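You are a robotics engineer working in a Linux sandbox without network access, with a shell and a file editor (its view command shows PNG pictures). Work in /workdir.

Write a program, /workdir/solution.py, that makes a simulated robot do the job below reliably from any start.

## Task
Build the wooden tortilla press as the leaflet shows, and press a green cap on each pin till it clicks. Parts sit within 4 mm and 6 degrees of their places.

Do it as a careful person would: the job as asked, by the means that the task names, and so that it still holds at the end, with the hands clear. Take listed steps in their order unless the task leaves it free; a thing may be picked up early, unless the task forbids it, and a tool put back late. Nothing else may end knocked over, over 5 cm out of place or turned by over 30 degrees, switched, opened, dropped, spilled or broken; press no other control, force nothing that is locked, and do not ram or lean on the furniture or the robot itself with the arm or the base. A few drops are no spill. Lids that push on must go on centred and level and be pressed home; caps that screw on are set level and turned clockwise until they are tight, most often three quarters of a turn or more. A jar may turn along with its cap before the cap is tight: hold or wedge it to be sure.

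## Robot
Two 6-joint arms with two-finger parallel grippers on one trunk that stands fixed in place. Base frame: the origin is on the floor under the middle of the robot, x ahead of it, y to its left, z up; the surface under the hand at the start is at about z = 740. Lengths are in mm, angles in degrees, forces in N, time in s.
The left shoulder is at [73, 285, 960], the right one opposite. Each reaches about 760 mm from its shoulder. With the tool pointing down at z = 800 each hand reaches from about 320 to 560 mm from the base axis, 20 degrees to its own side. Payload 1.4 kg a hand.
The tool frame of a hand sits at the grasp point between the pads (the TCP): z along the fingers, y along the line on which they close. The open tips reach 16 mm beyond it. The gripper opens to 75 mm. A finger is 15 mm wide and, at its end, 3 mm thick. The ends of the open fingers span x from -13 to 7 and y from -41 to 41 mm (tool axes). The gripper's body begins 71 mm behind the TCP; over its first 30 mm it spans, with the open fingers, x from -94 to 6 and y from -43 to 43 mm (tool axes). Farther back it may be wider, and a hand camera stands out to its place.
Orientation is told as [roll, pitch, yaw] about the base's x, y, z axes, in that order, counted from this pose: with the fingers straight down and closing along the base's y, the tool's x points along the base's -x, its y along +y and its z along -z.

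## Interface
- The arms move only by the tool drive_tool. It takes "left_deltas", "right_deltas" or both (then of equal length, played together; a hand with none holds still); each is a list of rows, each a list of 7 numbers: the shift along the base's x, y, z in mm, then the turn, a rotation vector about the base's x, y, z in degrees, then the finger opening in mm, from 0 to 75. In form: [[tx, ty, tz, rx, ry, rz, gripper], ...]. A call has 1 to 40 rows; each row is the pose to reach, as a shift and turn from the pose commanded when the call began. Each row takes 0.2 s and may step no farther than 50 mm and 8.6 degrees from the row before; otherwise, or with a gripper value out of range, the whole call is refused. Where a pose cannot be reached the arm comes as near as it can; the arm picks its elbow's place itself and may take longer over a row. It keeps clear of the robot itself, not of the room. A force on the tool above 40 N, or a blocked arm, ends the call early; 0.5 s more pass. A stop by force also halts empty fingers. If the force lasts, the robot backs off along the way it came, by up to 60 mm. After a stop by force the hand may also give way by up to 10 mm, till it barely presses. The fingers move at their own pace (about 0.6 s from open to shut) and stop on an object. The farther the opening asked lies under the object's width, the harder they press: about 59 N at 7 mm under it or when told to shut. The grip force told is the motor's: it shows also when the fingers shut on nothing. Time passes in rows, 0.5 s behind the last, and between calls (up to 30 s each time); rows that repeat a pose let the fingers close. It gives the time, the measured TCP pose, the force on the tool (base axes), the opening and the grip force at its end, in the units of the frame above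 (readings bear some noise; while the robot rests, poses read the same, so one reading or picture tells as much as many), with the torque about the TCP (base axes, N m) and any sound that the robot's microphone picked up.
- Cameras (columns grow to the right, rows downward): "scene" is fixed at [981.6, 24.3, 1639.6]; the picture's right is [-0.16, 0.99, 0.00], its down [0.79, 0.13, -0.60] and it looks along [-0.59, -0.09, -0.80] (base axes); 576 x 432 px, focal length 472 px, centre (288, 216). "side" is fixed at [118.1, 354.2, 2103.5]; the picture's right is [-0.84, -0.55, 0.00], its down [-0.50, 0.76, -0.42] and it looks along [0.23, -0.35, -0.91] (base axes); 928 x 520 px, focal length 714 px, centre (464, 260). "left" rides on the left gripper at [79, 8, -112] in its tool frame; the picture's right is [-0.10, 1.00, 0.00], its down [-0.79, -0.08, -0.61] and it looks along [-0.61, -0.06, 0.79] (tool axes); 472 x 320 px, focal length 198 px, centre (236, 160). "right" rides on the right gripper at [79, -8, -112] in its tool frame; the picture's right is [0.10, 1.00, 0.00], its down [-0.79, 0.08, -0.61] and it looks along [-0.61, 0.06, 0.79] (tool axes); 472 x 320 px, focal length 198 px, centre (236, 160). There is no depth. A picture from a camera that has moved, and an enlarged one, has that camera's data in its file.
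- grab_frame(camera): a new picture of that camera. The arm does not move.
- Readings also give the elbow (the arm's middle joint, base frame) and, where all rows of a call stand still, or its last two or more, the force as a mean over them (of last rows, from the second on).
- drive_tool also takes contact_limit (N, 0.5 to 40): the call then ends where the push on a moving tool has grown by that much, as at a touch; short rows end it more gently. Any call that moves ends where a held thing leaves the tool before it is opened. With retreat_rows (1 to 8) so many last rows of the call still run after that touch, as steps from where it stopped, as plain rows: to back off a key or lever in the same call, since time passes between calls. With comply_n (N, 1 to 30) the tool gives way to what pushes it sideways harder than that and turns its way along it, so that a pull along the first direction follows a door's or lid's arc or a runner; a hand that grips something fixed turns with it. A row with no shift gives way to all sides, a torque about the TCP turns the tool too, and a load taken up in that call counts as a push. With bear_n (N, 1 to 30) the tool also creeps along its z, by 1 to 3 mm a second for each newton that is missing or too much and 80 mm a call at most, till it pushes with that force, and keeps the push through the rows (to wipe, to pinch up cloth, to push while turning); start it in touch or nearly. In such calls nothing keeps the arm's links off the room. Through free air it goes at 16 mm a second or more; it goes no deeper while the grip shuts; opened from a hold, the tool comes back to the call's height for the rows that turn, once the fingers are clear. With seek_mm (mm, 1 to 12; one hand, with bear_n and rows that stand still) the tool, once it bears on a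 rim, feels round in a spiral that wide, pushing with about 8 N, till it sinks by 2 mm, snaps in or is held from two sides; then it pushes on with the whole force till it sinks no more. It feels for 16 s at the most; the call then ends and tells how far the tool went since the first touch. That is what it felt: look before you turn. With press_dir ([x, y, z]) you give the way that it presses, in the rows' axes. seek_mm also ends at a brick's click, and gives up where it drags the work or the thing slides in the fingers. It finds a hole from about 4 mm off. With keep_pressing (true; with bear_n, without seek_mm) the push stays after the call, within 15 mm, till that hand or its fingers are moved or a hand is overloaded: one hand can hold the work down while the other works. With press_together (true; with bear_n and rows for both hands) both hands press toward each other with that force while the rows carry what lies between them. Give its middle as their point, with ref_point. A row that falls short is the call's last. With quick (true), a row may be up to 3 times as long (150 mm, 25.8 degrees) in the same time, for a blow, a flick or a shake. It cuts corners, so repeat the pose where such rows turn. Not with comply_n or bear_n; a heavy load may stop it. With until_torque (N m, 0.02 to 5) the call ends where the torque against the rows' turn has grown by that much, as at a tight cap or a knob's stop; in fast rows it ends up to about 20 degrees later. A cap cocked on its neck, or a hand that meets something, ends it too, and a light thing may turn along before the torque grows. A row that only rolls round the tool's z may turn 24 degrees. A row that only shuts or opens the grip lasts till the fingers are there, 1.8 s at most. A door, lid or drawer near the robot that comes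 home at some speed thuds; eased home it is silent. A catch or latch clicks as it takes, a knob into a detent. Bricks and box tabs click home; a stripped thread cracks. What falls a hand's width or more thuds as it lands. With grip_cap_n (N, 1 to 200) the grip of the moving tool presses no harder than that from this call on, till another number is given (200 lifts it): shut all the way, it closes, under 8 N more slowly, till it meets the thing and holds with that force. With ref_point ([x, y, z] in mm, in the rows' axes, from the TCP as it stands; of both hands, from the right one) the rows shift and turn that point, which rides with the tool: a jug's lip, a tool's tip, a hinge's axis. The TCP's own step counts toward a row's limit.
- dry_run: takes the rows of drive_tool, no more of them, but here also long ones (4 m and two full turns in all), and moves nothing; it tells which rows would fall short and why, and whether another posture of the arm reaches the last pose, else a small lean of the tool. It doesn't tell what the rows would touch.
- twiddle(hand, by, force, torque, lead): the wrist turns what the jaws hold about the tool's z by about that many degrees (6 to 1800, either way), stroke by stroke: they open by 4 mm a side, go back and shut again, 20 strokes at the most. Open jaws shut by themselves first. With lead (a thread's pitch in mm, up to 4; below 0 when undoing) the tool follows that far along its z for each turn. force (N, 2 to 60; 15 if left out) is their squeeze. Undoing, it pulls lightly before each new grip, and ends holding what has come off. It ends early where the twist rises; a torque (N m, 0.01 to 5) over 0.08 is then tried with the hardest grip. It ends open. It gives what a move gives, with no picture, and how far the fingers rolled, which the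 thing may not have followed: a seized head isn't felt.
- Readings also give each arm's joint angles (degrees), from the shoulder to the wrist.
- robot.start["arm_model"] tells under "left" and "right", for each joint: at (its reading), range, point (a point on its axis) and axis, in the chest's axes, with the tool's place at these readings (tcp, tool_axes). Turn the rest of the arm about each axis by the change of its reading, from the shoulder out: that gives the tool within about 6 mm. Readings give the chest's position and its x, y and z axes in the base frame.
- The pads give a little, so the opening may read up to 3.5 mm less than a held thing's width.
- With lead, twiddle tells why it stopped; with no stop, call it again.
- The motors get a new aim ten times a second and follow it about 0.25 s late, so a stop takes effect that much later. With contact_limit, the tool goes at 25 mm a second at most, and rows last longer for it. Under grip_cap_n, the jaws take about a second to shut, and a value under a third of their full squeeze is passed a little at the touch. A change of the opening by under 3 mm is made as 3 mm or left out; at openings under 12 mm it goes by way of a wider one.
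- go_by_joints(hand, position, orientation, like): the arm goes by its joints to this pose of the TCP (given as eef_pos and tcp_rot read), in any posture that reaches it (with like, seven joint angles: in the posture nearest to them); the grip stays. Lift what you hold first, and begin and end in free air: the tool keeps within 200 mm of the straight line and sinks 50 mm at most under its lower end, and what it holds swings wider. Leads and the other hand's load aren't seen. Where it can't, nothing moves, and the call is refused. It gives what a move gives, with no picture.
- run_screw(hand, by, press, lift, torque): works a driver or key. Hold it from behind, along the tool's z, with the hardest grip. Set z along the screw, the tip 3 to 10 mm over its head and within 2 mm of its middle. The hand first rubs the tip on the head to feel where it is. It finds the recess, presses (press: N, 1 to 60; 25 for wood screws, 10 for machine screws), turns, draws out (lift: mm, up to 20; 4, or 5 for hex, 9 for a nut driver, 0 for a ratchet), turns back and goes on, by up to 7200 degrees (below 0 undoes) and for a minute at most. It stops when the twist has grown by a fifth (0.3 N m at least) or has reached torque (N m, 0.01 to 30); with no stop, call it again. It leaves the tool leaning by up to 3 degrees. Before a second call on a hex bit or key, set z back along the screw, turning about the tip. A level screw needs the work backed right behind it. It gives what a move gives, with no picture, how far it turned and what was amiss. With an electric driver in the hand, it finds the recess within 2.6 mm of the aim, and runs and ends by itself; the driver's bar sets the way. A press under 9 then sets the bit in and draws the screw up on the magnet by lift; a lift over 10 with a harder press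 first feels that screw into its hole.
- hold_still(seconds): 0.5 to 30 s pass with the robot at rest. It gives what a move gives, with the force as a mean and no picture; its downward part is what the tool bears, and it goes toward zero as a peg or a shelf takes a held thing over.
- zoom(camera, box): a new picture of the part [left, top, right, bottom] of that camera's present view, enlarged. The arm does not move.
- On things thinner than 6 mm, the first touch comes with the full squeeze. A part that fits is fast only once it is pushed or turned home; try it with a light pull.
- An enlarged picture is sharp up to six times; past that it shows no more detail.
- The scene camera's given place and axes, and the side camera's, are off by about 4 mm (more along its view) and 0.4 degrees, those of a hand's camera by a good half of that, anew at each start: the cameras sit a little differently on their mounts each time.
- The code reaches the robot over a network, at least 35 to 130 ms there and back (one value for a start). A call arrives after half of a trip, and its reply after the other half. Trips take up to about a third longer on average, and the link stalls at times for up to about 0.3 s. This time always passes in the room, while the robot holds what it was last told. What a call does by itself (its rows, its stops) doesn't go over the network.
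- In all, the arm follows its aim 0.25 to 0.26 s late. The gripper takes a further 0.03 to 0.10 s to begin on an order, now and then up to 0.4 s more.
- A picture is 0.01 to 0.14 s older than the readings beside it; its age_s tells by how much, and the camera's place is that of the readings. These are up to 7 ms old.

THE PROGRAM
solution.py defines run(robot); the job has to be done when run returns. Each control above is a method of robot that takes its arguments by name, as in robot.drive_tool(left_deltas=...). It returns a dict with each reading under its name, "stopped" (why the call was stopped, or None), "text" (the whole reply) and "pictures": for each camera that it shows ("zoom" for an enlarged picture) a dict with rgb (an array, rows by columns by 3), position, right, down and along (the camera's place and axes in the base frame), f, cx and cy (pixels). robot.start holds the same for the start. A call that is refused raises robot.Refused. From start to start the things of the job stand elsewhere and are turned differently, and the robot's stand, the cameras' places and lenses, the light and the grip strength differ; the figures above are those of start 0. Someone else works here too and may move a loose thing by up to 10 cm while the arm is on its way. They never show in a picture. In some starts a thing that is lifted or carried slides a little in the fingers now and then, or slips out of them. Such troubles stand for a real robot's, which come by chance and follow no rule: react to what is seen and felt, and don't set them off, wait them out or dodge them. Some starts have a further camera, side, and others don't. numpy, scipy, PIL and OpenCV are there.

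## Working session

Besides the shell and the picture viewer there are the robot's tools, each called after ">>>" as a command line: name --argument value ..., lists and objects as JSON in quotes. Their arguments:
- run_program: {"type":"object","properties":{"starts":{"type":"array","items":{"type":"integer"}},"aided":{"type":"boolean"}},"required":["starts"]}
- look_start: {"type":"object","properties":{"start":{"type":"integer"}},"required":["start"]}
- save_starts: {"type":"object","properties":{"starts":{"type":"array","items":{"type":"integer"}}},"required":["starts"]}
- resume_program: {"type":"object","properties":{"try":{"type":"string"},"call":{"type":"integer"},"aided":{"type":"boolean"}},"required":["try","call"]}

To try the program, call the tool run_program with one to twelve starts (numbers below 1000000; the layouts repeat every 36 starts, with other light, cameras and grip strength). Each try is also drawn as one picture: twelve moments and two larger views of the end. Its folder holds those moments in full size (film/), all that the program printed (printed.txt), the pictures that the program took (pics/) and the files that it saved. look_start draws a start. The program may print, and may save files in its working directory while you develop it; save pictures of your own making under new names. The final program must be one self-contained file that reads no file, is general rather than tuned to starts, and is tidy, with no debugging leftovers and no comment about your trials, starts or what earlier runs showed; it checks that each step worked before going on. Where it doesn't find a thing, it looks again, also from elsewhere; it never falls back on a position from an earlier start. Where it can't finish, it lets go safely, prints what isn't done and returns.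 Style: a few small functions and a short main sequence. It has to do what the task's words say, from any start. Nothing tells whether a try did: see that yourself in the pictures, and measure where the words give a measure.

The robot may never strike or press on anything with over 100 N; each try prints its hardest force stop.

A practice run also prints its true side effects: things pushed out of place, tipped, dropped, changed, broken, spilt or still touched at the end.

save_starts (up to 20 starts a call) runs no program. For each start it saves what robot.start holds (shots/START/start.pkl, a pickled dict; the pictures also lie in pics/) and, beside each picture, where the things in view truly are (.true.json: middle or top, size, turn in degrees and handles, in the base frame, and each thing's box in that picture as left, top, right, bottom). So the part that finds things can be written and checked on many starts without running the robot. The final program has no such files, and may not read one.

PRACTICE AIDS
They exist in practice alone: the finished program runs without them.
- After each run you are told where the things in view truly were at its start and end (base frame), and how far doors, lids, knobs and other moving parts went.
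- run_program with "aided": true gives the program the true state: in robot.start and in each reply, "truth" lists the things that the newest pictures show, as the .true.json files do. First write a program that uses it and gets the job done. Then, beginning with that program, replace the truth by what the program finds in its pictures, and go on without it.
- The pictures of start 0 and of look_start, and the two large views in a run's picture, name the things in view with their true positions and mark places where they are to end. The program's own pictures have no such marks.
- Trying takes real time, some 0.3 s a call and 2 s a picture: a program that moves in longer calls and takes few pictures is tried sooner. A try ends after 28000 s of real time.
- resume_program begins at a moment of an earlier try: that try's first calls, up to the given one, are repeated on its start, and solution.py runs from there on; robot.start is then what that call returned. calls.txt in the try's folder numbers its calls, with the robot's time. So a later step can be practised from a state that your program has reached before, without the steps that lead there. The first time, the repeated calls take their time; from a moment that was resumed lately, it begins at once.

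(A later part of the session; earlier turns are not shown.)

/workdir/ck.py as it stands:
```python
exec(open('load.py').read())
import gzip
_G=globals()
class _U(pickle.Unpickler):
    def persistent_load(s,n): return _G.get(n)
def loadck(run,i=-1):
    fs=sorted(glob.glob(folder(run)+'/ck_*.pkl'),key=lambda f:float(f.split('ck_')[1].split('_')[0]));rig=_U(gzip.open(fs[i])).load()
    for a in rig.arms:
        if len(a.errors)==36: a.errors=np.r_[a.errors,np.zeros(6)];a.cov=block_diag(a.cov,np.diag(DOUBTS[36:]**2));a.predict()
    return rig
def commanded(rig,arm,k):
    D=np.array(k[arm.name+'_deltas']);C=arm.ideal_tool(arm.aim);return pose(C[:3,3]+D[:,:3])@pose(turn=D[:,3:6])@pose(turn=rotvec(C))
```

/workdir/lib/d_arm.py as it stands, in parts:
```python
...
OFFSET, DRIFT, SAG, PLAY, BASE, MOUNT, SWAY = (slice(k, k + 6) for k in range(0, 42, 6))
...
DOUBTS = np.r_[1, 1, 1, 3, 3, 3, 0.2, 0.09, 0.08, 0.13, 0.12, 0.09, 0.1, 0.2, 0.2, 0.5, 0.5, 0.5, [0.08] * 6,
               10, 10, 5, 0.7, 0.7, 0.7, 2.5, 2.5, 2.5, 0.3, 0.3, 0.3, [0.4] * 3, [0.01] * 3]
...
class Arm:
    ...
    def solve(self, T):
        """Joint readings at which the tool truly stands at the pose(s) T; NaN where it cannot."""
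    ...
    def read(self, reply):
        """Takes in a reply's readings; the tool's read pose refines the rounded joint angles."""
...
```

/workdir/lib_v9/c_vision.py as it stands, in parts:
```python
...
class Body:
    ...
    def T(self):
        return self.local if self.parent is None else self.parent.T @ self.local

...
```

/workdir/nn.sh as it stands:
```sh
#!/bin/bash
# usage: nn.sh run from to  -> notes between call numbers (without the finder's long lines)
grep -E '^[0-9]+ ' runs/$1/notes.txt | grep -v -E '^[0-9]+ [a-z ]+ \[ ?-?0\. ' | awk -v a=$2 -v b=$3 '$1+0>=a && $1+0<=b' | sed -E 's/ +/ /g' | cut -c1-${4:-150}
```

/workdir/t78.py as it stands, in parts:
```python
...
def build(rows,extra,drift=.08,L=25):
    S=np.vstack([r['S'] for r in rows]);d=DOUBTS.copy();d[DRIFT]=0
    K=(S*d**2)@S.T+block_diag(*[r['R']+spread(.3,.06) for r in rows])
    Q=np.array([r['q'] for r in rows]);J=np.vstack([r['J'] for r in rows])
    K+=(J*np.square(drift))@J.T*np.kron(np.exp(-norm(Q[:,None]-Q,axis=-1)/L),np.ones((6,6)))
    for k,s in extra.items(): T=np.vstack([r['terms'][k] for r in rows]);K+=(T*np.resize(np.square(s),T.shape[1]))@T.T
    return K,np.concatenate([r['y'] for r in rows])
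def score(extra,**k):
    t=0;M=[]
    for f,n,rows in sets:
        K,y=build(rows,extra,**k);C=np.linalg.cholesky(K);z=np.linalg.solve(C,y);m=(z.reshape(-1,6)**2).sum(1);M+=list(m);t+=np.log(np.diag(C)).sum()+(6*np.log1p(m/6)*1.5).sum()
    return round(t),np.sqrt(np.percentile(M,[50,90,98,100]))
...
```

```bash
cd /workdir && for f in t76 t77 t78 t79; do echo "## $f"; cat $f.py; done; ls cache | head -50
```

```text
## t76
# pure measurements of the hand cameras' poses along replays:  t76.py run
exec(open('ck.py').read())
run=sys.argv[1];out=[]
def note(*a):
    if 'sounded' in str(a[0]) and norm(a[1][:3])>4: print(run,R.i,*[np.round(x,1) for x in a[1:]],flush=True)
_obs=observe
def observe(rig,views,parts=()):
    arms=[a for a in rig.arms if a.camera is views[0].camera]
    if not(parts and arms): return _obs(rig,views,parts)
    arm=arms[0];f=_obs(rig,views,parts);c=arm.camera;keep=c.local,c.cov;post=c.cov
    c.cov=spread(3,.5);g=fit(views[:2],[rig.stage],[c],[rig.stage]+rig.placed(),(.2,.05));sh,n=agreement(g,rig.stage)
    if sh>.75 and n>120: out.append(dict(run=run,i=R.i,arm=arm.name,q=arm.q,lean=arm.lean,T=c.T,cov=c.cov,mount=arm.mount,load=arm.held.weight if arm.held else 0,grasp=arm.grasp() if arm.held else np.eye(4),errors=arm.errors,slid=norm(gap(rig.table.T,rig.stage.T))))
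    c.local,c.cov=keep
    return f
def complete1(rig,job):
    rig.heard,rig.busy=[],None;rig.setbacks=0;find_parts(rig)
    for action in (push_home, fit_part):
        if not job.check(rig): action(rig,job)
n=len(glob.glob(folder(run)+'/ck_*.pkl'));R=Loose(run)
for c in range(n):
    rig=loadck(run,c);rig.robot=R;R.rig=rig;R.i=rig.calls;R.upto=loadck(run,c+1).calls if c<n-1 else len(R.L)
    for a in rig.arms: a.adrift=False
    jobs=leaflet_steps()
    for j in jobs: j.part=next(o.part for o in rig.jobs if o.place==j.place)
    try: next_job(rig,jobs) and complete1(rig,next_job(rig,jobs))
    except (EndOfLog,Exception) as e: pass
pickle.dump(out,open(f'cache/m_{run}.pkl','wb'))
## t77
# which error terms explain the measured camera poses?
exec(open('load.py').read())
from scipy.optimize import minimize
np.set_printoptions(precision=2,suppress=True,linewidth=200)
st=pickle.load(open('shots/0/start.pkl','rb'));ARMS={n:Arm(n,st) for n in('left','right')}
sets=[]
for f in sorted(glob.glob('cache/m_*.pkl')):
    D=[o for o in pickle.load(open(f,'rb')) if o['slid']<3]
    for n,arm in ARMS.items():
        E=[o for o in D if o['arm']==n];K=[]
        for o in E:
            if not K or norm(o['q']-K[-1]['q'])>4 or o['load']!=K[-1]['load']: K.append(o)
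        if len(K)<5: continue
        arm.mount=K[0]['mount'];e0=K[-1]['errors'].copy();e0[DRIFT]=0;rows=[]
        for o in K:
            arm.errors,arm.q,arm.lean=e0,o['q'],o['lean'];arm.predict();fr=arm.true_frames(arm.q);J=arm.jacobian(fr,arm.expected);q=o['q']
            y=gap(arm.expected,o['T'])+arm.slopes@e0;w=weight_torques(q)
            tq=lambda p,F:np.array([np.cross(p-f[:3,3],F)@(f[:3,:3]@a) for f,a in zip(fr,arm.axes)])/1000
            load=tq((fr[-1]@o['grasp'])[:3,3],o['load']*Z)
            roll=tq(carry(fr[5],[(25,0,60)])[0],6*Z)*(0,0,0,0,0,1)
            geo=np.hstack([np.array([leverage(arm.expected,f,u[:3],u[3:]) for u in np.eye(6)]).T for f in fr[:6]])
            rows.append(dict(y=y,R=o['cov'],q=q,o=o,J=J,S=arm.slopes,terms=dict(lin=J*(q-(20,40,90,20,90,0))/57,sin=np.hstack([J*np.sin(q*RAD),J*np.cos(q*RAD)]),sin2=np.hstack([J*np.sin(2*q*RAD),J*np.cos(2*q*RAD)]),sign=J*np.tanh((w+roll)/.05),load=J*load,roll=J*roll,geot=geo[:,np.arange(36)%6<3],geor=geo[:,np.arange(36)%6>=3])))
        sets.append((f[8:-4],n,rows))
pickle.dump(sets,open('cache/sets.pkl','wb'));print(len(sets),sum(len(s[2]) for s in sets))
## t78
exec(open('load.py').read())
from scipy.optimize import minimize
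np.set_printoptions(precision=2,suppress=True,linewidth=200)
sets=pickle.load(open('cache/sets.pkl','rb'))
def build(rows,extra,drift=.08,L=25):
    S=np.vstack([r['S'] for r in rows]);d=DOUBTS.copy();d[DRIFT]=0
    K=(S*d**2)@S.T+block_diag(*[r['R']+spread(.3,.06) for r in rows])
    Q=np.array([r['q'] for r in rows]);J=np.vstack([r['J'] for r in rows])
    K+=(J*np.square(drift))@J.T*np.kron(np.exp(-norm(Q[:,None]-Q,axis=-1)/L),np.ones((6,6)))
    for k,s in extra.items(): T=np.vstack([r['terms'][k] for r in rows]);K+=(T*np.resize(np.square(s),T.shape[1]))@T.T
    return K,np.concatenate([r['y'] for r in rows])
def score(extra,**k):
    t=0;M=[]
    for f,n,rows in sets:
        K,y=build(rows,extra,**k);C=np.linalg.cholesky(K);z=np.linalg.solve(C,y);m=(z.reshape(-1,6)**2).sum(1);M+=list(m);t+=np.log(np.diag(C)).sum()+(6*np.log1p(m/6)*1.5).sum()
    return round(t),np.sqrt(np.percentile(M,[50,90,98,100]))
if __name__=='__main__':
  print('base',*score({}))
  for d in(.04,.15): print('drift',d,*score({},drift=d))
  for k,ss in dict(lin=(.1,.3),sin=(.2,.5),sin2=(.1,.3),sign=(.05,.15,.4),load=(.3,1),roll=(.5,2),geot=(.3,1),geor=(.1,.3)).items():
    print(k,*[(s,*score({k:s})) for s in ss])
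## t79
exec(open('t78.py').read().split("if __name__")[0])
r=minimize(lambda x:score({},drift=np.exp(x[:6]),L=np.exp(x[6]))[0]+0.,np.log([.15]*6+[25]),method='Powell',options=dict(maxfev=150,xtol=.1,ftol=.003));x=np.exp(r.x);print(x,r.fun,score({},drift=x[:6],L=x[6]))
for k,ss in dict(sin2=(.1,),sign=(.15,),load=(.3,),geot=(.5,),geor=(.1,)).items(): print(k,*[(s,*score({k:s},drift=x[:6],L=x[6])) for s in ss])
for f,n,rows in sets:
    K,y=build(rows,{},drift=x[:6],L=x[6]);C=np.linalg.cholesky(K);z=np.linalg.solve(C,y)
    for i,r in enumerate(rows):
        s=slice(6*i,6*i+6);m=norm(z[s])
        if m>3.9 or(r['q'][4]<42 and i): inn=C[s,s]@z[s];print(f,n[0],r['o']['i'],'%.1f'%m,r['q'].round(0),inn.round(1),'as joints',np.linalg.solve(r['J'],inn).round(1))
015_start38.pkl
015_start40.pkl
015_start42.pkl
015_start43.pkl
015_start45.pkl
015_start45.png
015_start47.pkl
015_start47.png
015_start75.pkl
015_start75.png
015_start77.pkl
015_start77.png
016_start36.pkl
016_start49.pkl
016_start50.pkl
016_start51.pkl
016_start52.pkl
016_start53.pkl
036_start55.pkl
036_start61.pkl
body.pkl
body2.pkl
m_047_start112.pkl
m_047_start122.pkl
m_047_start79.pkl
m_047_start90.pkl
m_047_start91.pkl
m_047_start97.pkl
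m_048_start145.pkl
m_048_start147.pkl
m_048_start149.pkl
m_048_start150.pkl
m_048_start152.pkl
m_048_start153.pkl
m_048_start155.pkl
m_048_start157.pkl
m_048_start159.pkl
m_048_start79.pkl
sets.pkl
w015_start38.pkl
w015_start40.pkl
w015_start42.pkl
w015_start43.pkl
w015_start45.pkl
w015_start47.pkl
w015_start75.pkl
w015_start77.pkl
w016_start36.pkl
w016_start49.pkl
w016_start50.pkl
```

```bash
cd /workdir && sed -i "s/e0=K\[-1\]\['errors'\].copy();/e0=np.resize(np.r_[K[-1]['errors'],np.zeros(6)],42);/; s/terms=dict(lin=/terms=dict(toolr=np.array([leverage(arm.expected,fr[-1],turn=u) for u in np.eye(3)]).T,worldr=np.array([leverage(arm.expected,pose(fr[-1][:3,3]),turn=u) for u in np.eye(3)]).T,wristr=np.array([leverage(arm.expected,moved(f,(fr[-1]-f)[:3,3]),turn=a) for f,a in zip(fr,arm.axes)]).T,lin=/" t77.py && python3 t77.py && cat > t81.py <<'E'
exec(open('t78.py').read().split("if __name__")[0])
DOUBTS[SWAY]=0
dr=[.26,.09,.06,.14,.12,.09]
print('base',*score({},drift=dr))
for k,ss in dict(toolr=(.5,2),worldr=(.5,2),wristr=(.5,2)).items():
    print(k,*[(s,*score({k:s},drift=dr)) for s in ss])
for f,n,rows in sets:
    K,y=build(rows,{},drift=dr);S=np.vstack([r['S'] for r in rows]);d=DOUBTS.copy();d[DRIFT]=0;e=d**2*(S.T@np.linalg.solve(K,y))
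    print(f,n[0],len(rows),e[OFFSET].round(1),e[BASE].round(1),e[MOUNT].round(1),e[SAG].round(2))
E
python3 t81.py
```

```text
27 519
base 574 [ 1.81  2.76  3.78 14.62]
toolr (0.5, 594, array([ 1.75,  2.75,  3.82, 13.83])) (2, 656, array([ 1.73,  2.76,  3.82, 13.42]))
worldr (0.5, 592, array([ 1.74,  2.7 ,  3.59, 13.08])) (2, 682, array([ 1.73,  2.68,  3.64, 12.45]))
wristr (0.5, 599, array([ 1.76,  2.69,  3.64, 13.99])) (2, 691, array([ 1.75,  2.72,  3.65, 13.83]))
047_start112 l 20 [-0.1  0.9  0.5  0.1 -0.9  3.6] [ 4.7  1.1 -0.5  0.  -1.4  0.1] [-2.1  1.1  3.5 -0.2  0.1  0.1] [0.   0.03 0.01 0.53 0.51 0.  ]
047_start112 r 9 [-0.3  0.3  0.4  0.8 -1.2  0.1] [ 6.  -2.3 -0.8 -0.2 -0.6 -0.1] [ 1.2  2.3  2.8 -0.1  0.2  0.1] [0.   0.01 0.   0.29 0.34 0.  ]
047_start122 r 34 [-0.1  0.   0.1 -0.4  0.8 -0.3] [ 5.4 -1.   0.6 -0.  -0.6 -0.1] [ 0.3  2.1 -1.7  0.1  0.4  0.3] [0.   0.04 0.03 0.39 0.84 0.  ]
047_start90 l 16 [-0.2  0.1  0.3  0.6 -0.6  0.9] [ 6.8  5.8 -1.4  0.  -0.7  0.1] [-1.2  1.2  2.4 -0.1 -0.2 -0.1] [0.   0.04 0.02 0.22 0.25 0.  ]
047_start90 r 10 [-0.1  0.4  0.3 -1.6 -0.9  0. ] [-1.9  4.4  1.1 -0.3 -0.9 -0.1] [ 0.1 -0.2  0.4 -0.2 -0.  -0. ] [0.   0.03 0.01 0.17 0.57 0.  ]
047_start91 l 16 [-0.2 -0.3 -0.1  3.   0.2 -0.4] [ 12.8 -17.   -3.2   0.2  -0.7   0.1] [ 1.9 -3.8 -1.7 -0.1  0.1 -0. ] [0.   0.06 0.06 0.23 0.57 0.  ]
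047_start91 r 21 [ 0.1 -0.   0.  -2.4 -0.3 -1. ] [ -6.7 -15.1   0.1  -0.1  -0.7   0.1] [-1.4 -1.   3.1 -0.2 -0.   0. ] [0.   0.04 0.01 0.19 0.51 0.  ]
047_start97 l 21 [ 0.   0.6 -0.4 -1.2  0.3 -0.2] [-8.2 -1.3  1.3  0.1 -0.6 -0. ] [ 1.8 -2.4  2.5  0.1  0.  -0.1] [0.   0.02 0.01 0.33 0.34 0.  ]
047_start97 r 23 [ 0.2  0.5 -0.1  0.9  1.  -0.2] [ 3.1 -0.2 -0.4 -0.1 -1.   0.1] [-0.1 -0.7 -2.8 -0.1  0.2  0.2] [0.   0.02 0.12 0.13 0.53 0.  ]
048_start145 l 18 [ 0.1  0.1 -0.2  1.4  0.2  1.2] [-5.7  8.4 -1.5  0.2 -0.9 -0.1] [-1.6 -1.1  4.   0.  -0.1 -0. ] [0.   0.05 0.03 0.4  0.52 0.  ]
048_start145 r 28 [-0.1 -0.1  0.2  1.   0.4 -1.9] [-7.8 10.  -0.4 -0.2 -0.4 -0. ] [ 0.7 -3.8  1.  -0.2 -0.2 -0.2] [0.   0.03 0.01 0.42 0.36 0.  ]
048_start147 l 9 [ 0.1 -0.  -0.4  3.4  0.6 -4.7] [12.2  3.8 -5.8 -0.1 -1.  -0.1] [-0.2 -2.9 -3.9  0.1 -0.3 -0.1] [0.   0.07 0.01 0.14 1.1  0.  ]
048_start147 r 33 [-0.3 -0.2  0.1  1.  -1.1  2.3] [ 5.8  6.7 -1.  -0.1 -0.4 -0.1] [ 1.7 -0.8 -1.8  0.   0.3  0.2] [ 0.    0.05 -0.01  0.26  0.88  0.  ]
048_start149 l 5 [-0.8  3.1 -3.7 -4.4 -1.2 -0.9] [-37.5   4.3  14.7  -0.1   0.7   0.4] [ -7.8 -10.7  -3.3  -0.9   0.3   0.6] [ 0.   -0.05 -0.08  0.53 -0.01  0.  ]
048_start149 r 36 [-0.5  0.2 -0.1  2.2 -0.7 -2.3] [ 4.9 -0.4 -2.  -0.1 -0.9 -0.2] [ 0.6 -2.3 -2.8  0.1 -0.  -0.1] [0.   0.04 0.08 0.13 0.59 0.  ]
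048_start150 l 13 [-0.3 -0.5 -0.1 -0.3 -1.3 -0.2] [-5.3  3.7 -3.8  0.2 -0.6  0.1] [-1.7  0.6  3.1 -0.  -0.2 -0.1] [0.   0.06 0.03 0.47 0.63 0.  ]
048_start150 r 30 [-0.2 -0.4  0.7 -1.4 -0.6 -2.4] [-7.   2.1  1.2 -0.  -0.6 -0.1] [ 0.8  0.4 -0.7 -0.1  0.2  0.1] [0.   0.06 0.01 0.54 0.39 0.  ]
048_start152 l 14 [-0.2  1.1 -0.3 -2.   2.8 -4.2] [-21.9 -18.    3.3  -0.4  -1.    0.1] [ 0.7  1.6  4.1  0.3 -0.1 -0. ] [ 0.    0.04 -0.04  0.06  0.88  0.  ]
048_start152 r 32 [ 0.2 -0.1 -0.   0.3 -0.7  1.8] [ -6.  -11.4  -0.7  -0.1  -0.5   0.1] [-0.5  1.6 -1.1 -0.2  0.4  0.3] [0.   0.05 0.03 0.25 0.93 0.  ]
048_start153 l 20 [ 0.1  0.8  0.4  3.6  0.6 -0.3] [19.3 -1.2 -3.6 -0.2 -1.4 -0.1] [ 1.2  0.2  1.3 -0.  -0.3 -0.3] [ 0.    0.04 -0.02  0.26  0.46  0.  ]
048_start153 r 10 [-0.2 -0.4  0.6 -0.6 -0.1 -0.7] [ 1.8  1.3  0.6 -0.4 -0.9 -0.1] [ 1.   0.4 -4.1 -0.1  0.1  0. ] [0.   0.07 0.03 0.4  0.37 0.  ]
048_start155 r 5 [ 0.2 -0.1 -1.  -1.7 -0.2  0.9] [-18.9   3.5  -1.5  -0.4  -0.3   0.1] [ 1.2 -0.  -2.   0.1  0.1  0.1] [ 0.    0.07 -0.08  0.24  0.36  0.  ]
048_start157 l 21 [ 0.1 -0.2  0.4  3.4  0.3 -0.6] [14.   1.4 -3.   0.2 -0.5 -0.1] [-1.1  2.2  3.8  0.1 -0.3 -0.2] [ 0.    0.05 -0.03  0.25  0.82  0.  ]
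048_start159 l 6 [ 0.3 -0.1 -0.2 -2.2  0.3  2.1] [-9.5  5.3  0.  -0.1 -0.6 -0.1] [-0.9 -0.5  0.8 -0.  -0.  -0. ] [ 0.    0.06 -0.03  0.15 -0.01  0.  ]
048_start159 r 42 [ 0.3  0.3 -0.6 -5.   0.   2.6] [-19.   -1.8   3.8   0.   -0.4   0.1] [1.7 0.9 0.9 0.1 0.1 0. ] [0.   0.01 0.15 0.34 0.72 0.  ]
048_start79 l 10 [-0.2  0.7  0.4  0.8 -1.6  0.3] [ 9.   5.7 -0.2  0.2 -1.5  0.1] [-0.1  0.2  4.4 -0.1  0.1  0.1] [0.   0.04 0.08 0.2  0.4  0.  ]
048_start79 r 17 [ 0.3  0.6 -0.8  2.8  3.  -1.5] [10.5  9.4 -3.6  0.4 -1.1  0.1] [ 0.2  2.2  0.5 -0.1  0.1  0.1] [0.   0.04 0.12 0.56 0.67 0.  ]
```

```bash
cd /workdir && cat > t82.py <<'E'
exec(open('t78.py').read().split("if __name__")[0])
np.set_printoptions(precision=1,suppress=True,linewidth=200)
for f,n,rows in sets:
    if f=='048_start149' and n=='left':
        for r in rows: print(r['o']['i'],r['q'],r['y'],np.sqrt(np.diag(r['R'])),r['o']['load'])
for o in pickle.load(open('cache/m_048_start149.pkl','rb')):
    if o['arm']=='left': print(o['i'],o['q'],o['T'][:3,3],o['slid'])
E
python3 t82.py; ./nn.sh 048_start149 815 880 200
```

```text
195 [-8.1 58.8 68.  77.7 65.1 53. ] [18.3 -9.9  0.1 -3.4 -4.9 -1.4] [0.4 0.6 0.2 0.1 0.1 0.1] 0
775 [ 61.4  68.3  85.  -58.7 151.5 -57.3] [ -2.8  15.1 -15.8  -2.8   4.3  -1.9] [0.3 0.5 0.3 0.1 0.1 0.1] 0
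845 [ 37.   33.  101.3  40.   99.7  37.5] [-10.3 -11.1 -11.3  -4.2  -1.6  -3.2] [0.5 0.6 0.4 0.1 0.1 0. ] 0
852 [36.1 34.7 96.9 42.8 98.9 36.5] [-10.8 -11.2 -12.1  -4.2  -1.6  -2.8] [0.3 0.5 0.2 0.1 0.1 0. ] 0.1
868 [ 3.  80.4 32.8 38.8 36.3 28.2] [ -2.8 -20.  -31.3  -4.2  -3.7   3. ] [0.4 0.6 0.4 0.2 0.1 0.1] 0.1
195 [-8.1 58.8 68.  77.7 65.1 53. ] [421.3 245.  953. ] 1.5568865928185917e-17
775 [ 61.4  68.3  85.  -58.7 151.5 -57.3] [330.4 -32.1 803.3] 1.5568865928185917e-17
845 [ 37.   33.  101.3  40.   99.7  37.5] [242.2  66.9 902.8] 1.5568865928185917e-17
852 [36.1 34.7 96.9 42.8 98.9 36.5] [254.   64.1 910.6] 1.5568865928185917e-17
868 [ 3.  80.4 32.8 38.8 36.3 28.2] [478.7 204.4 853.7] 1.5568865928185917e-17
818 confirm cap 0.86 156 [ 0.6 0.1 -0.6 -0.3 -1. 2.9] [0.1 0.1 0.1 0.6 0.8 0.7]
818 miss cap [ 0.4 -0.2 -0.3 0. 2.2 -0.9]
819 CHECKPOINT cap 973.9
819 JOB cap (40.2, 112, 61.3) 0
819 plan cap 11.46 0 [(0, 1, 4), (282, 1, 4), (282, 0, 4), (21, 0, 4)] 29
824 confirm cap 0.88 270 [-0.2 0. 0.1 -0.8 1. -0.6] [0.1 0.2 0.2 0.6 0.4 0.3]
825 arrive [-0.4 0.9 -0.1 0.1 -0.2 -0.2]
826 width 19.8
830 confirm cap 0.89 181 [2.3 0.2 1.2 0.5 0.2 0.1] [0.3 0.1 0.3 0.6 0.5 0.4]
830 plan cap 10.08 0 [(0, 1, 224), (282, 1, 224), (282, 0, 224), (21, 0, 224)] 4
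833 confirm cap 0.9 175 [-0.3 0. 0.2 0. 0.2 0.3] [0.3 0.1 0.3 0.6 0.5 0.4]
841 confirm cap 0.87 270 [ 1.5 -0.9 -1.7 0.7 0.9 -0.1] [0.1 0.2 0.2 0.7 0.4 0.4]
841 plan cap 7.17 0 [(0, 0, 4), (21, 0, 4)] 14
845 confirm cap 0.89 210 [-1.1 -0.6 0.7 0.3 0.7 0.1] [0.4 0.2 0.5 0.7 0.5 0.4]
848 arrive [-0.9 -0.8 -0.1 0.2 -0.1 -0.3]
849 width 19.4
852 confirm cap 0.89 164 [-0.1 0.5 -0.1 -0.2 0.2 0.3] [0.4 0.1 0.3 0.6 0.5 0.5]
852 plan cap 6.47 0 [(0, 0, 224), (21, 0, 224)] 2
853 brace right [ 0.9 0.1 -0.5] [0. 1. 0.3] [ 52.7 50.6 89.2 -15.9 128.2 44.2]
858 confirm pin 0.87 230 [-1. 0. -0.5 11.4 0.4 0.8] [0.1 0.1 0.2 0.7 0.2 0.1]
863 width 20.5 [ 1.2 -0.3 -0.8 0.2 0.4 -0.6]
868 confirm cap 0.61 296 [-1.8 0.4 3.1 0.1 -5.3 1.9] [0.2 0.1 0.2 0.6 0.5 0.4]
868 again cap 0.69 307 [-7.2 -3.3 3.2 2.4 -1.3 -0.5] [0.6 0.6 0.5 0.6 0.6 0.5 0.6 0.6 0.5 0.6 0.5 0.4 0.5 0.5 0.6 0.4 0.6 0.6 0.6 0.6 0.6 0.5 0.5 0.5 0.6 0.4 0.5 0.5 0.6 0.6 0.6 0.6 0.7 0.6 0.6 0.5 0.
873 confirm cap 0.63 272 [ 1. 0.3 -1.3 0.2 0.3 -0. ] [0.2 0.1 0.2 0.4 0.5 0.3]
873 again cap 0.68 282 [ 1.4 0.2 4.6 0.3 -2.8 0.5] [0.6 0.6 0.7 0.6 0.6 0.6 0.6 0.6 0.6 0.6 0.6 0.6 0.6 0.6 0.6 0.6 0.6 0.6 0.7 0.7 0.5 0.6 0.6 0.6 0.6 0.4 0.6 0.6 0.6 0.5 0.6 0.6 0.6 0.6 0.6 0.6 0.6 
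880 lined up [ 9.6 8.2 -4.3 -0.3 -1.3 1.7] [ 0. 0. -0.]
```

```bash
cd /workdir && cat > t82.py <<'E'
exec(open('t78.py').read().split("if __name__")[0])
np.set_printoptions(precision=1,suppress=True,linewidth=200)
DOUBTS[SWAY]=0
dr=[.26,.09,.06,.14,.12,.09]
for f,n,rows in sets:
    K,y=build(rows,{},drift=dr);S=np.vstack([r['S'] for r in rows]);d=DOUBTS.copy();d[DRIFT]=0;e=d**2*(S.T@np.linalg.solve(K,y))
    Q=np.array([r['q'] for r in rows]);last=None
    for i,r in enumerate(rows):
        if (abs(r['q'][4]-90)>42 or r['q'][2]<48) and (last is None or norm(last-r['q'])>20):
            last=r['q']
            use=np.repeat(norm(Q-r['q'],axis=1)>35,6);s=slice(6*i,6*i+6)
            if use.sum()<18: continue
            G=K[s][:,use]@inv(K[np.ix_(use,use)]);res=y[s]-G@y[use];C=K[s,s]-G@K[use][:,s];R=r['o']['T'][:3,:3]
            print(f[4:],n[0],r['o']['i'],r['q'].round(0),'off',e[OFFSET][3:],'res',R@res[:3],R@res[3:],'%.1f'%np.sqrt(res@inv(C)@res))
E
python3 t82.py
```

```text
start112 l 550 [ 52.  22. 140. -42. 136.  26.] off [ 0.1 -0.9  3.6] res [-1.9 -1.3 -0.8] [ 0.  -0.5 -0.2] 3.6
start112 l 616 [-13.  65.  58.  48.  30.  -3.] off [ 0.1 -0.9  3.6] res [-0.7  0.1  0.7] [0.2 0.3 0.3] 1.8
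start112 r 137 [ 27.  38.  85.  28.  48. -52.] off [ 0.8 -1.2  0.1] res [-0.8 -0.8  1.3] [-0.4 -0.  -0.1] 1.3
start112 r 559 [ 19.  64.  79. -31.  39.  67.] off [ 0.8 -1.2  0.1] res [ 0.3 -0.4 -1.6] [ 0.1  0.  -0.4] 1.1
start112 r 590 [ 16.  54.  97. -36.  36.  64.] off [ 0.8 -1.2  0.1] res [-0.9  0.9 -2.7] [-0.2 -0.1 -0.5] 1.9
start122 r 518 [-2. 58. 71. 27. 31. 20.] off [-0.4  0.8 -0.3] res [-0.3  2.1  0.4] [-0.2 -0.1 -0.4] 2.8
start90 r 424 [34. 82. 40. -7. 38. 70.] off [-1.6 -0.9  0. ] res [ 0.1  0.  -1. ] [-0.1 -0.1 -0.7] 2.3
start90 r 453 [ 31.  69.  67. -20.  35.  69.] off [-1.6 -0.9  0. ] res [-0.7  1.9 -1.2] [-0.   0.  -0.2] 1.3
start91 l 499 [ 60.  30. 129. -44. 137.  47.] off [ 3.   0.2 -0.4] res [-1.5 -0.7 -1.5] [ 0.3 -0.1 -0.3] 1.7
start91 l 587 [-3. 56. 79. 16. 32. 20.] off [ 3.   0.2 -0.4] res [-0.6 -0.5  0.1] [0.4 0.2 0.2] 1.9
start91 r 136 [ 58.  65.  48.  32. 135.  43.] off [-2.4 -0.3 -1. ] res [-0.1  0.8 -0.4] [-0.1  0.2 -0.2] 2.1
start91 r 506 [ 9. 58. 73. 11. 38. 39.] off [-2.4 -0.3 -1. ] res [-0.5  2.  -0.8] [-0.1 -0.3 -0.2] 1.8
start91 r 579 [ 62.  47.  91.  -6. 132.  53.] off [-2.4 -0.3 -1. ] res [-3.1  1.   0.1] [-0.2 -0.2  0. ] 2.8
start97 l 577 [ 67.  33. 117.  -7. 157.  25.] off [-1.2  0.3 -0.2] res [-1.5 -0.6  0.7] [-0.2 -0.1 -0.1] 1.7
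start97 l 658 [-9. 53. 87. 26. 30. 10.] off [-1.2  0.3 -0.2] res [-1.4  1.7  0.7] [-0.  -0.2  0.3] 2.7
start97 l 689 [-15.  48.  89.  41.  29.  -3.] off [-1.2  0.3 -0.2] res [-1.4  0.   0.7] [ 0.1  0.1 -0.1] 2.6
start97 r 583 [16. 59. 70. 23. 33. 32.] off [ 0.9  1.  -0.2] res [-0.  -0.9  0.3] [-0.1 -0.1 -0.2] 1.2
start97 r 649 [ 70.  49.  85.   0. 137.  62.] off [ 0.9  1.  -0.2] res [-2.   0.4 -0.4] [-0.2  0.1  0.1] 1.4
start145 l 683 [-3. 58. 77. 18. 32. 19.] off [1.4 0.2 1.2] res [-1.3 -1.8  0.6] [0.2 0.  0.4] 2.4
start145 r 604 [ 9. 71. 44. 46. 30. 21.] off [ 1.   0.4 -1.9] res [-0.4 -1.  -0.3] [ 0.1 -0.1 -0.4] 2.2
start147 l 206 [ 29.  63.  44.  41.  48. -45.] off [ 3.4  0.6 -4.7] res [ 2.3  1.4 -0.6] [ 0.7 -0.1 -0. ] 2.1
start147 l 410 [ 64.  60.  87. -45. 146.  54.] off [ 3.4  0.6 -4.7] res [-0.3 -2.9 -5.2] [ 0.7 -0.8  0. ] 4.8
start147 l 503 [12. 69. 57. 10. 40. 46.] off [ 3.4  0.6 -4.7] res [1.3 0.3 4.4] [0.6 0.6 0.2] 3.6
start147 l 534 [ 9. 56. 77.  4. 38. 43.] off [ 3.4  0.6 -4.7] res [ 0.6 -2.7  2. ] [0.6 0.3 0. ] 3.1
start147 r 155 [-33.  63.  43.  65.  90.  91.] off [ 1.  -1.1  2.3] res [-1.7 -3.8 -0.6] [ 0.1 -0.1 -0.2] 1.7
start147 r 419 [-6. 73. 40. 45. 31. 12.] off [ 1.  -1.1  2.3] res [-0.8  1.4  0.9] [ 0.  -0.3 -0.1] 2.5
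start147 r 450 [-11.  61.  57.  45.  29.   4.] off [ 1.  -1.1  2.3] res [-0.8  2.  -0.3] [-0.1 -0.5 -0.1] 2.3
start149 l 775 [ 61.  68.  85. -59. 151. -57.] off [-4.4 -1.2 -0.9] res [ -7.6 -10.2   9.4] [-2.9 -2.2 -2.4] 9.3
start149 l 868 [ 3. 80. 33. 39. 36. 28.] off [-4.4 -1.2 -0.9] res [-19.1   0.1   0. ] [ 0.5 -1.4  1.4] 14.6
start149 r 93 [ 10.   9. 153. -31. 134.  35.] off [ 2.2 -0.7 -2.3] res [ 0.7  1.4 -1.3] [-0.3 -0.2 -0. ] 3.2
start149 r 130 [ 52.  56.  71.   5. 133.  35.] off [ 2.2 -0.7 -2.3] res [ 1.7 -0.6 -0.5] [ 0.   0.1 -0.3] 1.7
start149 r 145 [ 35.  62.  46.  35.  51. -40.] off [ 2.2 -0.7 -2.3] res [-0.8  1.4  0.2] [0.1 0.1 0.1] 1.0
start149 r 178 [  2.  67.  46.  32.  77. -19.] off [ 2.2 -0.7 -2.3] res [-0.9 -0.5 -0. ] [-0.1 -0.6 -0.2] 3.0
start149 r 565 [ 24.  56.  47.  57.  54. -58.] off [ 2.2 -0.7 -2.3] res [ 0.3 -0.8 -1.7] [-0.1  0.  -0.1] 1.7
start150 l 473 [ 72.  44.  98. -11. 151.  52.] off [-0.3 -1.3 -0.2] res [-2.  -0.7  2.4] [-0.5 -0.  -0.4] 2.2
start150 l 563 [10. 63. 66. 35. 33. 19.] off [-0.3 -1.3 -0.2] res [ 0.7 -1.3 -0.2] [ 0.5 -0.1  0.3] 2.2
start150 r 482 [-1. 63. 60. 59. 30.  1.] off [-1.4 -0.6 -2.4] res [-0.5  0.2 -0.7] [ 0.6 -0.5 -0.2] 3.8
start150 r 554 [ 66.  36. 106.   3. 145.  47.] off [-1.4 -0.6 -2.4] res [-0.1  1.5 -0.9] [-0.2 -0.2 -0.6] 3.8
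start152 l 525 [ 63.  45.  98. -18. 139.  50.] off [-2.   2.8 -4.2] res [-4.4 -0.6 -1.2] [-0.1 -0.  -0.2] 2.8
start152 l 610 [ 7. 61. 74. 11. 36. 39.] off [-2.   2.8 -4.2] res [0.5 1.1 1. ] [ 0.2 -0.2  0.8] 2.5
start152 r 532 [-1. 55. 76. 20. 33. 21.] off [ 0.3 -0.7  1.8] res [-0.1  2.2  0.3] [ 0.2 -0.2  0. ] 2.7
start153 l 585 [ 58.  10. 155. -44. 142.  29.] off [ 3.6  0.6 -0.3] res [-1.1 -1.1 -0.7] [-0.1 -0.  -0.2] 1.1
start153 r 594 [26. 64. 59. 16. 40. 48.] off [-0.6 -0.1 -0.7] res [ 0.8  0.1 -1.3] [-0.2  0.2 -0.4] 1.7
start153 r 626 [23. 54. 75. 14. 37. 43.] off [-0.6 -0.1 -0.7] res [-0.6  2.6 -0.7] [-0.3  0.1 -0.2] 2.0
start155 r 137 [ -8.  61.  46.  44.  50. -46.] off [-1.7 -0.2  0.9] res [-3.2 -2.6 -0.7] [-0.   0.  -0.3] 2.5
start155 r 140 [ -1.  50.  62.  72.  42. -93.] off [-1.7 -0.2  0.9] res [2.3 2.3 0.8] [-0.1 -0.1  0.1] 1.9
start157 l 1183 [ 56.  24. 135. -39. 144.  20.] off [ 3.4  0.3 -0.6] res [-1.2  0.5 -2.1] [ 0.2  0.  -0.3] 2.5
start159 l 566 [ 64.  47.  95. -17. 142.  42.] off [-2.2  0.3  2.1] res [-0.3 -0.5 -0.9] [ 0.4 -0.1 -0.2] 1.2
start159 r 113 [ 43.  62.  46.  46. 116.  35.] off [-5.   0.   2.6] res [-1.2 -2.1 -0.6] [-0.   0.1 -0.3] 4.6
start159 r 575 [-2. 62. 64. 32. 33. 20.] off [-5.   0.   2.6] res [-0.3  1.7 -0.7] [ 0.1 -0.2  0.2] 1.5
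start79 l 118 [ 52.  66.  49.  34.  37. -53.] off [ 0.8 -1.6  0.3] res [-0.  -2.6  3.8] [-0.2 -0.  -0.3] 2.1
start79 l 441 [ 22.  58.  45.  63.  63. -65.] off [ 0.8 -1.6  0.3] res [ 0.3 -0.5 -0.1] [0.3 0.  0.3] 2.0
start79 l 856 [ 54.  36. 119. -42. 135.  41.] off [ 0.8 -1.6  0.3] res [ 0.9  1.8 -4.8] [ 0.7  0.  -0.3] 2.0
start79 r 274 [ 10.  65.  47.  43. 118.  74.] off [ 2.8  3.  -1.5] res [-1.4 -0.4  0.7] [ 0.1  0.  -0.2] 2.6
start79 r 798 [ 21.  52.  61.  39.  42. -55.] off [ 2.8  3.  -1.5] res [-2.1 -0.4  0. ] [ 0.1 -0.2  0.2] 1.9
start79 r 862 [ 8. 64. 59. 14. 35. 38.] off [ 2.8  3.  -1.5] res [-0.1  0.3  0.7] [-0.3 -0.2 -0.7] 2.9
```

```bash
cd /workdir && cat t31.py; python3 t31.py 048_start149 850 876 'bed,board,cap,pin' | cut -c1-330
```

```text
exec(open('ck.py').read())
run=sys.argv[1];S,L=readlog(run);names=sys.argv[4].split(',');last=None
for i in range(int(sys.argv[2]),int(sys.argv[3]),int(sys.argv[5]) if len(sys.argv)>5 else 1):
    r=L[i-1][2]
    if isinstance(r,str) or not r.get('truth'): continue
    th=r['truth'];th=th['things'] if isinstance(th,dict) else th
    s=' | '.join(f"{t['name'][-5:]} {t['centre']} y{t['yaw']} t{t['tilt']}" for t in th if any(n in t['name'] for n in names))
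    if s!=last and s: print(i,s)
    last=s or last
850 e pin [541.0, -106.0, 838.0] y-91.0 t90 | e pin [540.0, 118.0, 812.0] y-89.0 t90 | n cap [365.0, 63.0, 806.0] y-88.0 t90 | n cap [583.0, -107.0, 838.0] y-90.0 t90 | board [477.0, 5.0, 753.0] y-90.0 t0 | s bed [542.0, 5.0, 766.0] y-90.0 t0
853 e pin [541.0, -106.0, 838.0] y-91.0 t90 | e pin [540.0, 118.0, 812.0] y-89.0 t90 | n cap [619.0, 121.0, 835.0] y-99.0 t84 | n cap [583.0, -107.0, 838.0] y-90.0 t90 | s bed [542.0, 5.0, 766.0] y-90.0 t0 | board [477.0, 5.0, 753.0] y-90.0 t0
854 e pin [541.0, -106.0, 838.0] y-91.0 t90 | e pin [540.0, 118.0, 812.0] y-89.0 t90 | n cap [603.0, 121.0, 812.0] y-92.0 t88 | n cap [583.0, -107.0, 838.0] y-90.0 t90 | s bed [542.0, 5.0, 766.0] y-90.0 t0 | board [477.0, 5.0, 753.0] y-90.0 t0
859 e pin [541.0, -106.0, 838.0] y-91.0 t90 | e pin [540.0, 118.0, 812.0] y-89.0 t90 | n cap [602.0, 121.0, 812.0] y-92.0 t88 | n cap [583.0, -107.0, 838.0] y-90.0 t90 | board [477.0, 5.0, 753.0] y-90.0 t0 | s bed [542.0, 5.0, 766.0] y-90.0 t0
860 e pin [541.0, -106.0, 838.0] y-91.0 t90 | e pin [541.0, 117.0, 812.0] y-91.0 t90 | n cap [602.0, 120.0, 812.0] y-92.0 t88 | n cap [583.0, -107.0, 838.0] y-90.0 t90 | s bed [542.0, 5.0, 766.0] y-90.0 t0 | board [477.0, 5.0, 753.0] y-90.0 t0
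861 e pin [541.0, -106.0, 838.0] y-91.0 t90 | e pin [541.0, 117.0, 812.0] y-91.0 t90 | n cap [602.0, 120.0, 811.0] y-92.0 t88 | n cap [583.0, -107.0, 838.0] y-90.0 t90 | s bed [542.0, 5.0, 766.0] y-90.0 t0 | board [477.0, 5.0, 753.0] y-90.0 t0
863 e pin [541.0, -106.0, 838.0] y-91.0 t90 | e pin [541.0, 117.0, 812.0] y-88.0 t90 | n cap [602.0, 120.0, 811.0] y-92.0 t88 | n cap [583.0, -107.0, 838.0] y-90.0 t90 | s bed [542.0, 5.0, 766.0] y-90.0 t0 | board [477.0, 5.0, 753.0] y-90.0 t0
864 e pin [541.0, -106.0, 838.0] y-91.0 t90 | e pin [542.0, 118.0, 812.0] y-89.0 t90 | n cap [601.0, 120.0, 811.0] y-92.0 t88 | n cap [583.0, -107.0, 838.0] y-90.0 t90 | s bed [542.0, 5.0, 766.0] y-90.0 t0 | board [477.0, 5.0, 753.0] y-90.0 t0
869 e pin [541.0, -106.0, 838.0] y-90.0 t90 | e pin [542.0, 118.0, 812.0] y-89.0 t90 | n cap [598.0, 116.0, 817.0] y-94.0 t88 | n cap [583.0, -107.0, 838.0] y-90.0 t90 | s bed [542.0, 5.0, 766.0] y-90.0 t0 | board [477.0, 5.0, 753.0] y-90.0 t0
870 e pin [541.0, -106.0, 838.0] y-90.0 t90 | e pin [542.0, 118.0, 812.0] y-89.0 t90 | n cap [596.0, 116.0, 815.0] y-93.0 t88 | n cap [583.0, -107.0, 838.0] y-90.0 t90 | s bed [542.0, 5.0, 766.0] y-90.0 t0 | board [477.0, 5.0, 753.0] y-90.0 t0
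871 e pin [541.0, -106.0, 838.0] y-90.0 t90 | e pin [542.0, 118.0, 812.0] y-89.0 t90 | n cap [596.0, 116.0, 814.0] y-94.0 t88 | n cap [583.0, -107.0, 838.0] y-90.0 t90 | s bed [542.0, 5.0, 766.0] y-90.0 t0 | board [477.0, 5.0, 753.0] y-90.0 t0
872 e pin [541.0, -106.0, 838.0] y-90.0 t90 | e pin [542.0, 118.0, 812.0] y-89.0 t90 | n cap [596.0, 116.0, 813.0] y-94.0 t88 | n cap [583.0, -107.0, 838.0] y-90.0 t90 | s bed [542.0, 5.0, 766.0] y-90.0 t0 | board [477.0, 5.0, 753.0] y-90.0 t0
873 e pin [541.0, -106.0, 838.0] y-90.0 t90 | e pin [542.0, 118.0, 812.0] y-89.0 t90 | n cap [595.0, 117.0, 811.0] y-93.0 t88 | n cap [583.0, -107.0, 838.0] y-90.0 t90 | s bed [542.0, 5.0, 766.0] y-90.0 t0 | board [477.0, 5.0, 753.0] y-90.0 t0
874 e pin [541.0, -106.0, 838.0] y-90.0 t90 | e pin [542.0, 118.0, 812.0] y-89.0 t90 | n cap [593.0, 118.0, 812.0] y-96.0 t87 | n cap [583.0, -106.0, 838.0] y-90.0 t90 | s bed [542.0, 5.0, 766.0] y-90.0 t0 | board [477.0, 5.0, 753.0] y-90.0 t0
875 e pin [541.0, -106.0, 838.0] y-90.0 t90 | e pin [542.0, 118.0, 812.0] y-90.0 t90 | n cap [588.0, 118.0, 812.0] y-92.0 t89 | n cap [583.0, -106.0, 838.0] y-90.0 t90 | s bed [542.0, 5.0, 766.0] y-90.0 t0 | board [477.0, 5.0, 753.0] y-90.0 t0
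```

```bash
cd /workdir && (timeout 550 python3 t74.py 048_start149 8 874 868 868,873 2>&1 | tail -8) 
```

```text
868   sounded [-1.4 -3.4 -9.6 -0.6 -0.2  0.9] [1.3 1.5 0.9 0.2 0.2 0.2] 134.79 259.72 649
868   confirm cap 0.8 279 [ 2.2 -0.1 -1.8  0.8 -1.5 -0.2] [0.2 0.1 0.2 0.6 0.4 0.4]
869 l q [ 2.7 86.1 24.5 43.8 33.3 28.6] aim-q [-0.   4.4 -9.7  6.5 -0.4 -2. ] F [ 5.2 -0.1 -0.4] [(2.8, 'hand', 'pin'), (8.1, 'hand', 'stage')]
873   sounded [-7.7 -1.3 -4.7 -1.4 -1.9  1.7] [1.  1.2 0.7 0.2 0.2 0.1] -10.05 153.36 904
873   confirm cap 0.73 225 [-0.6  0.   0.5  0.1  0.7 -0.4] [0.3 0.1 0.3 0.5 0.5 0.3]
874 l q [ 2.7 84.  26.9 37.  32.2 29.8] aim-q [-0.4  2.1 -2.7  6.7  3.   1.3] F [3.  0.7 0.2] [(13.6, 'hand', 'pin'), (20.9, 'hand', 'short post')]
874
```

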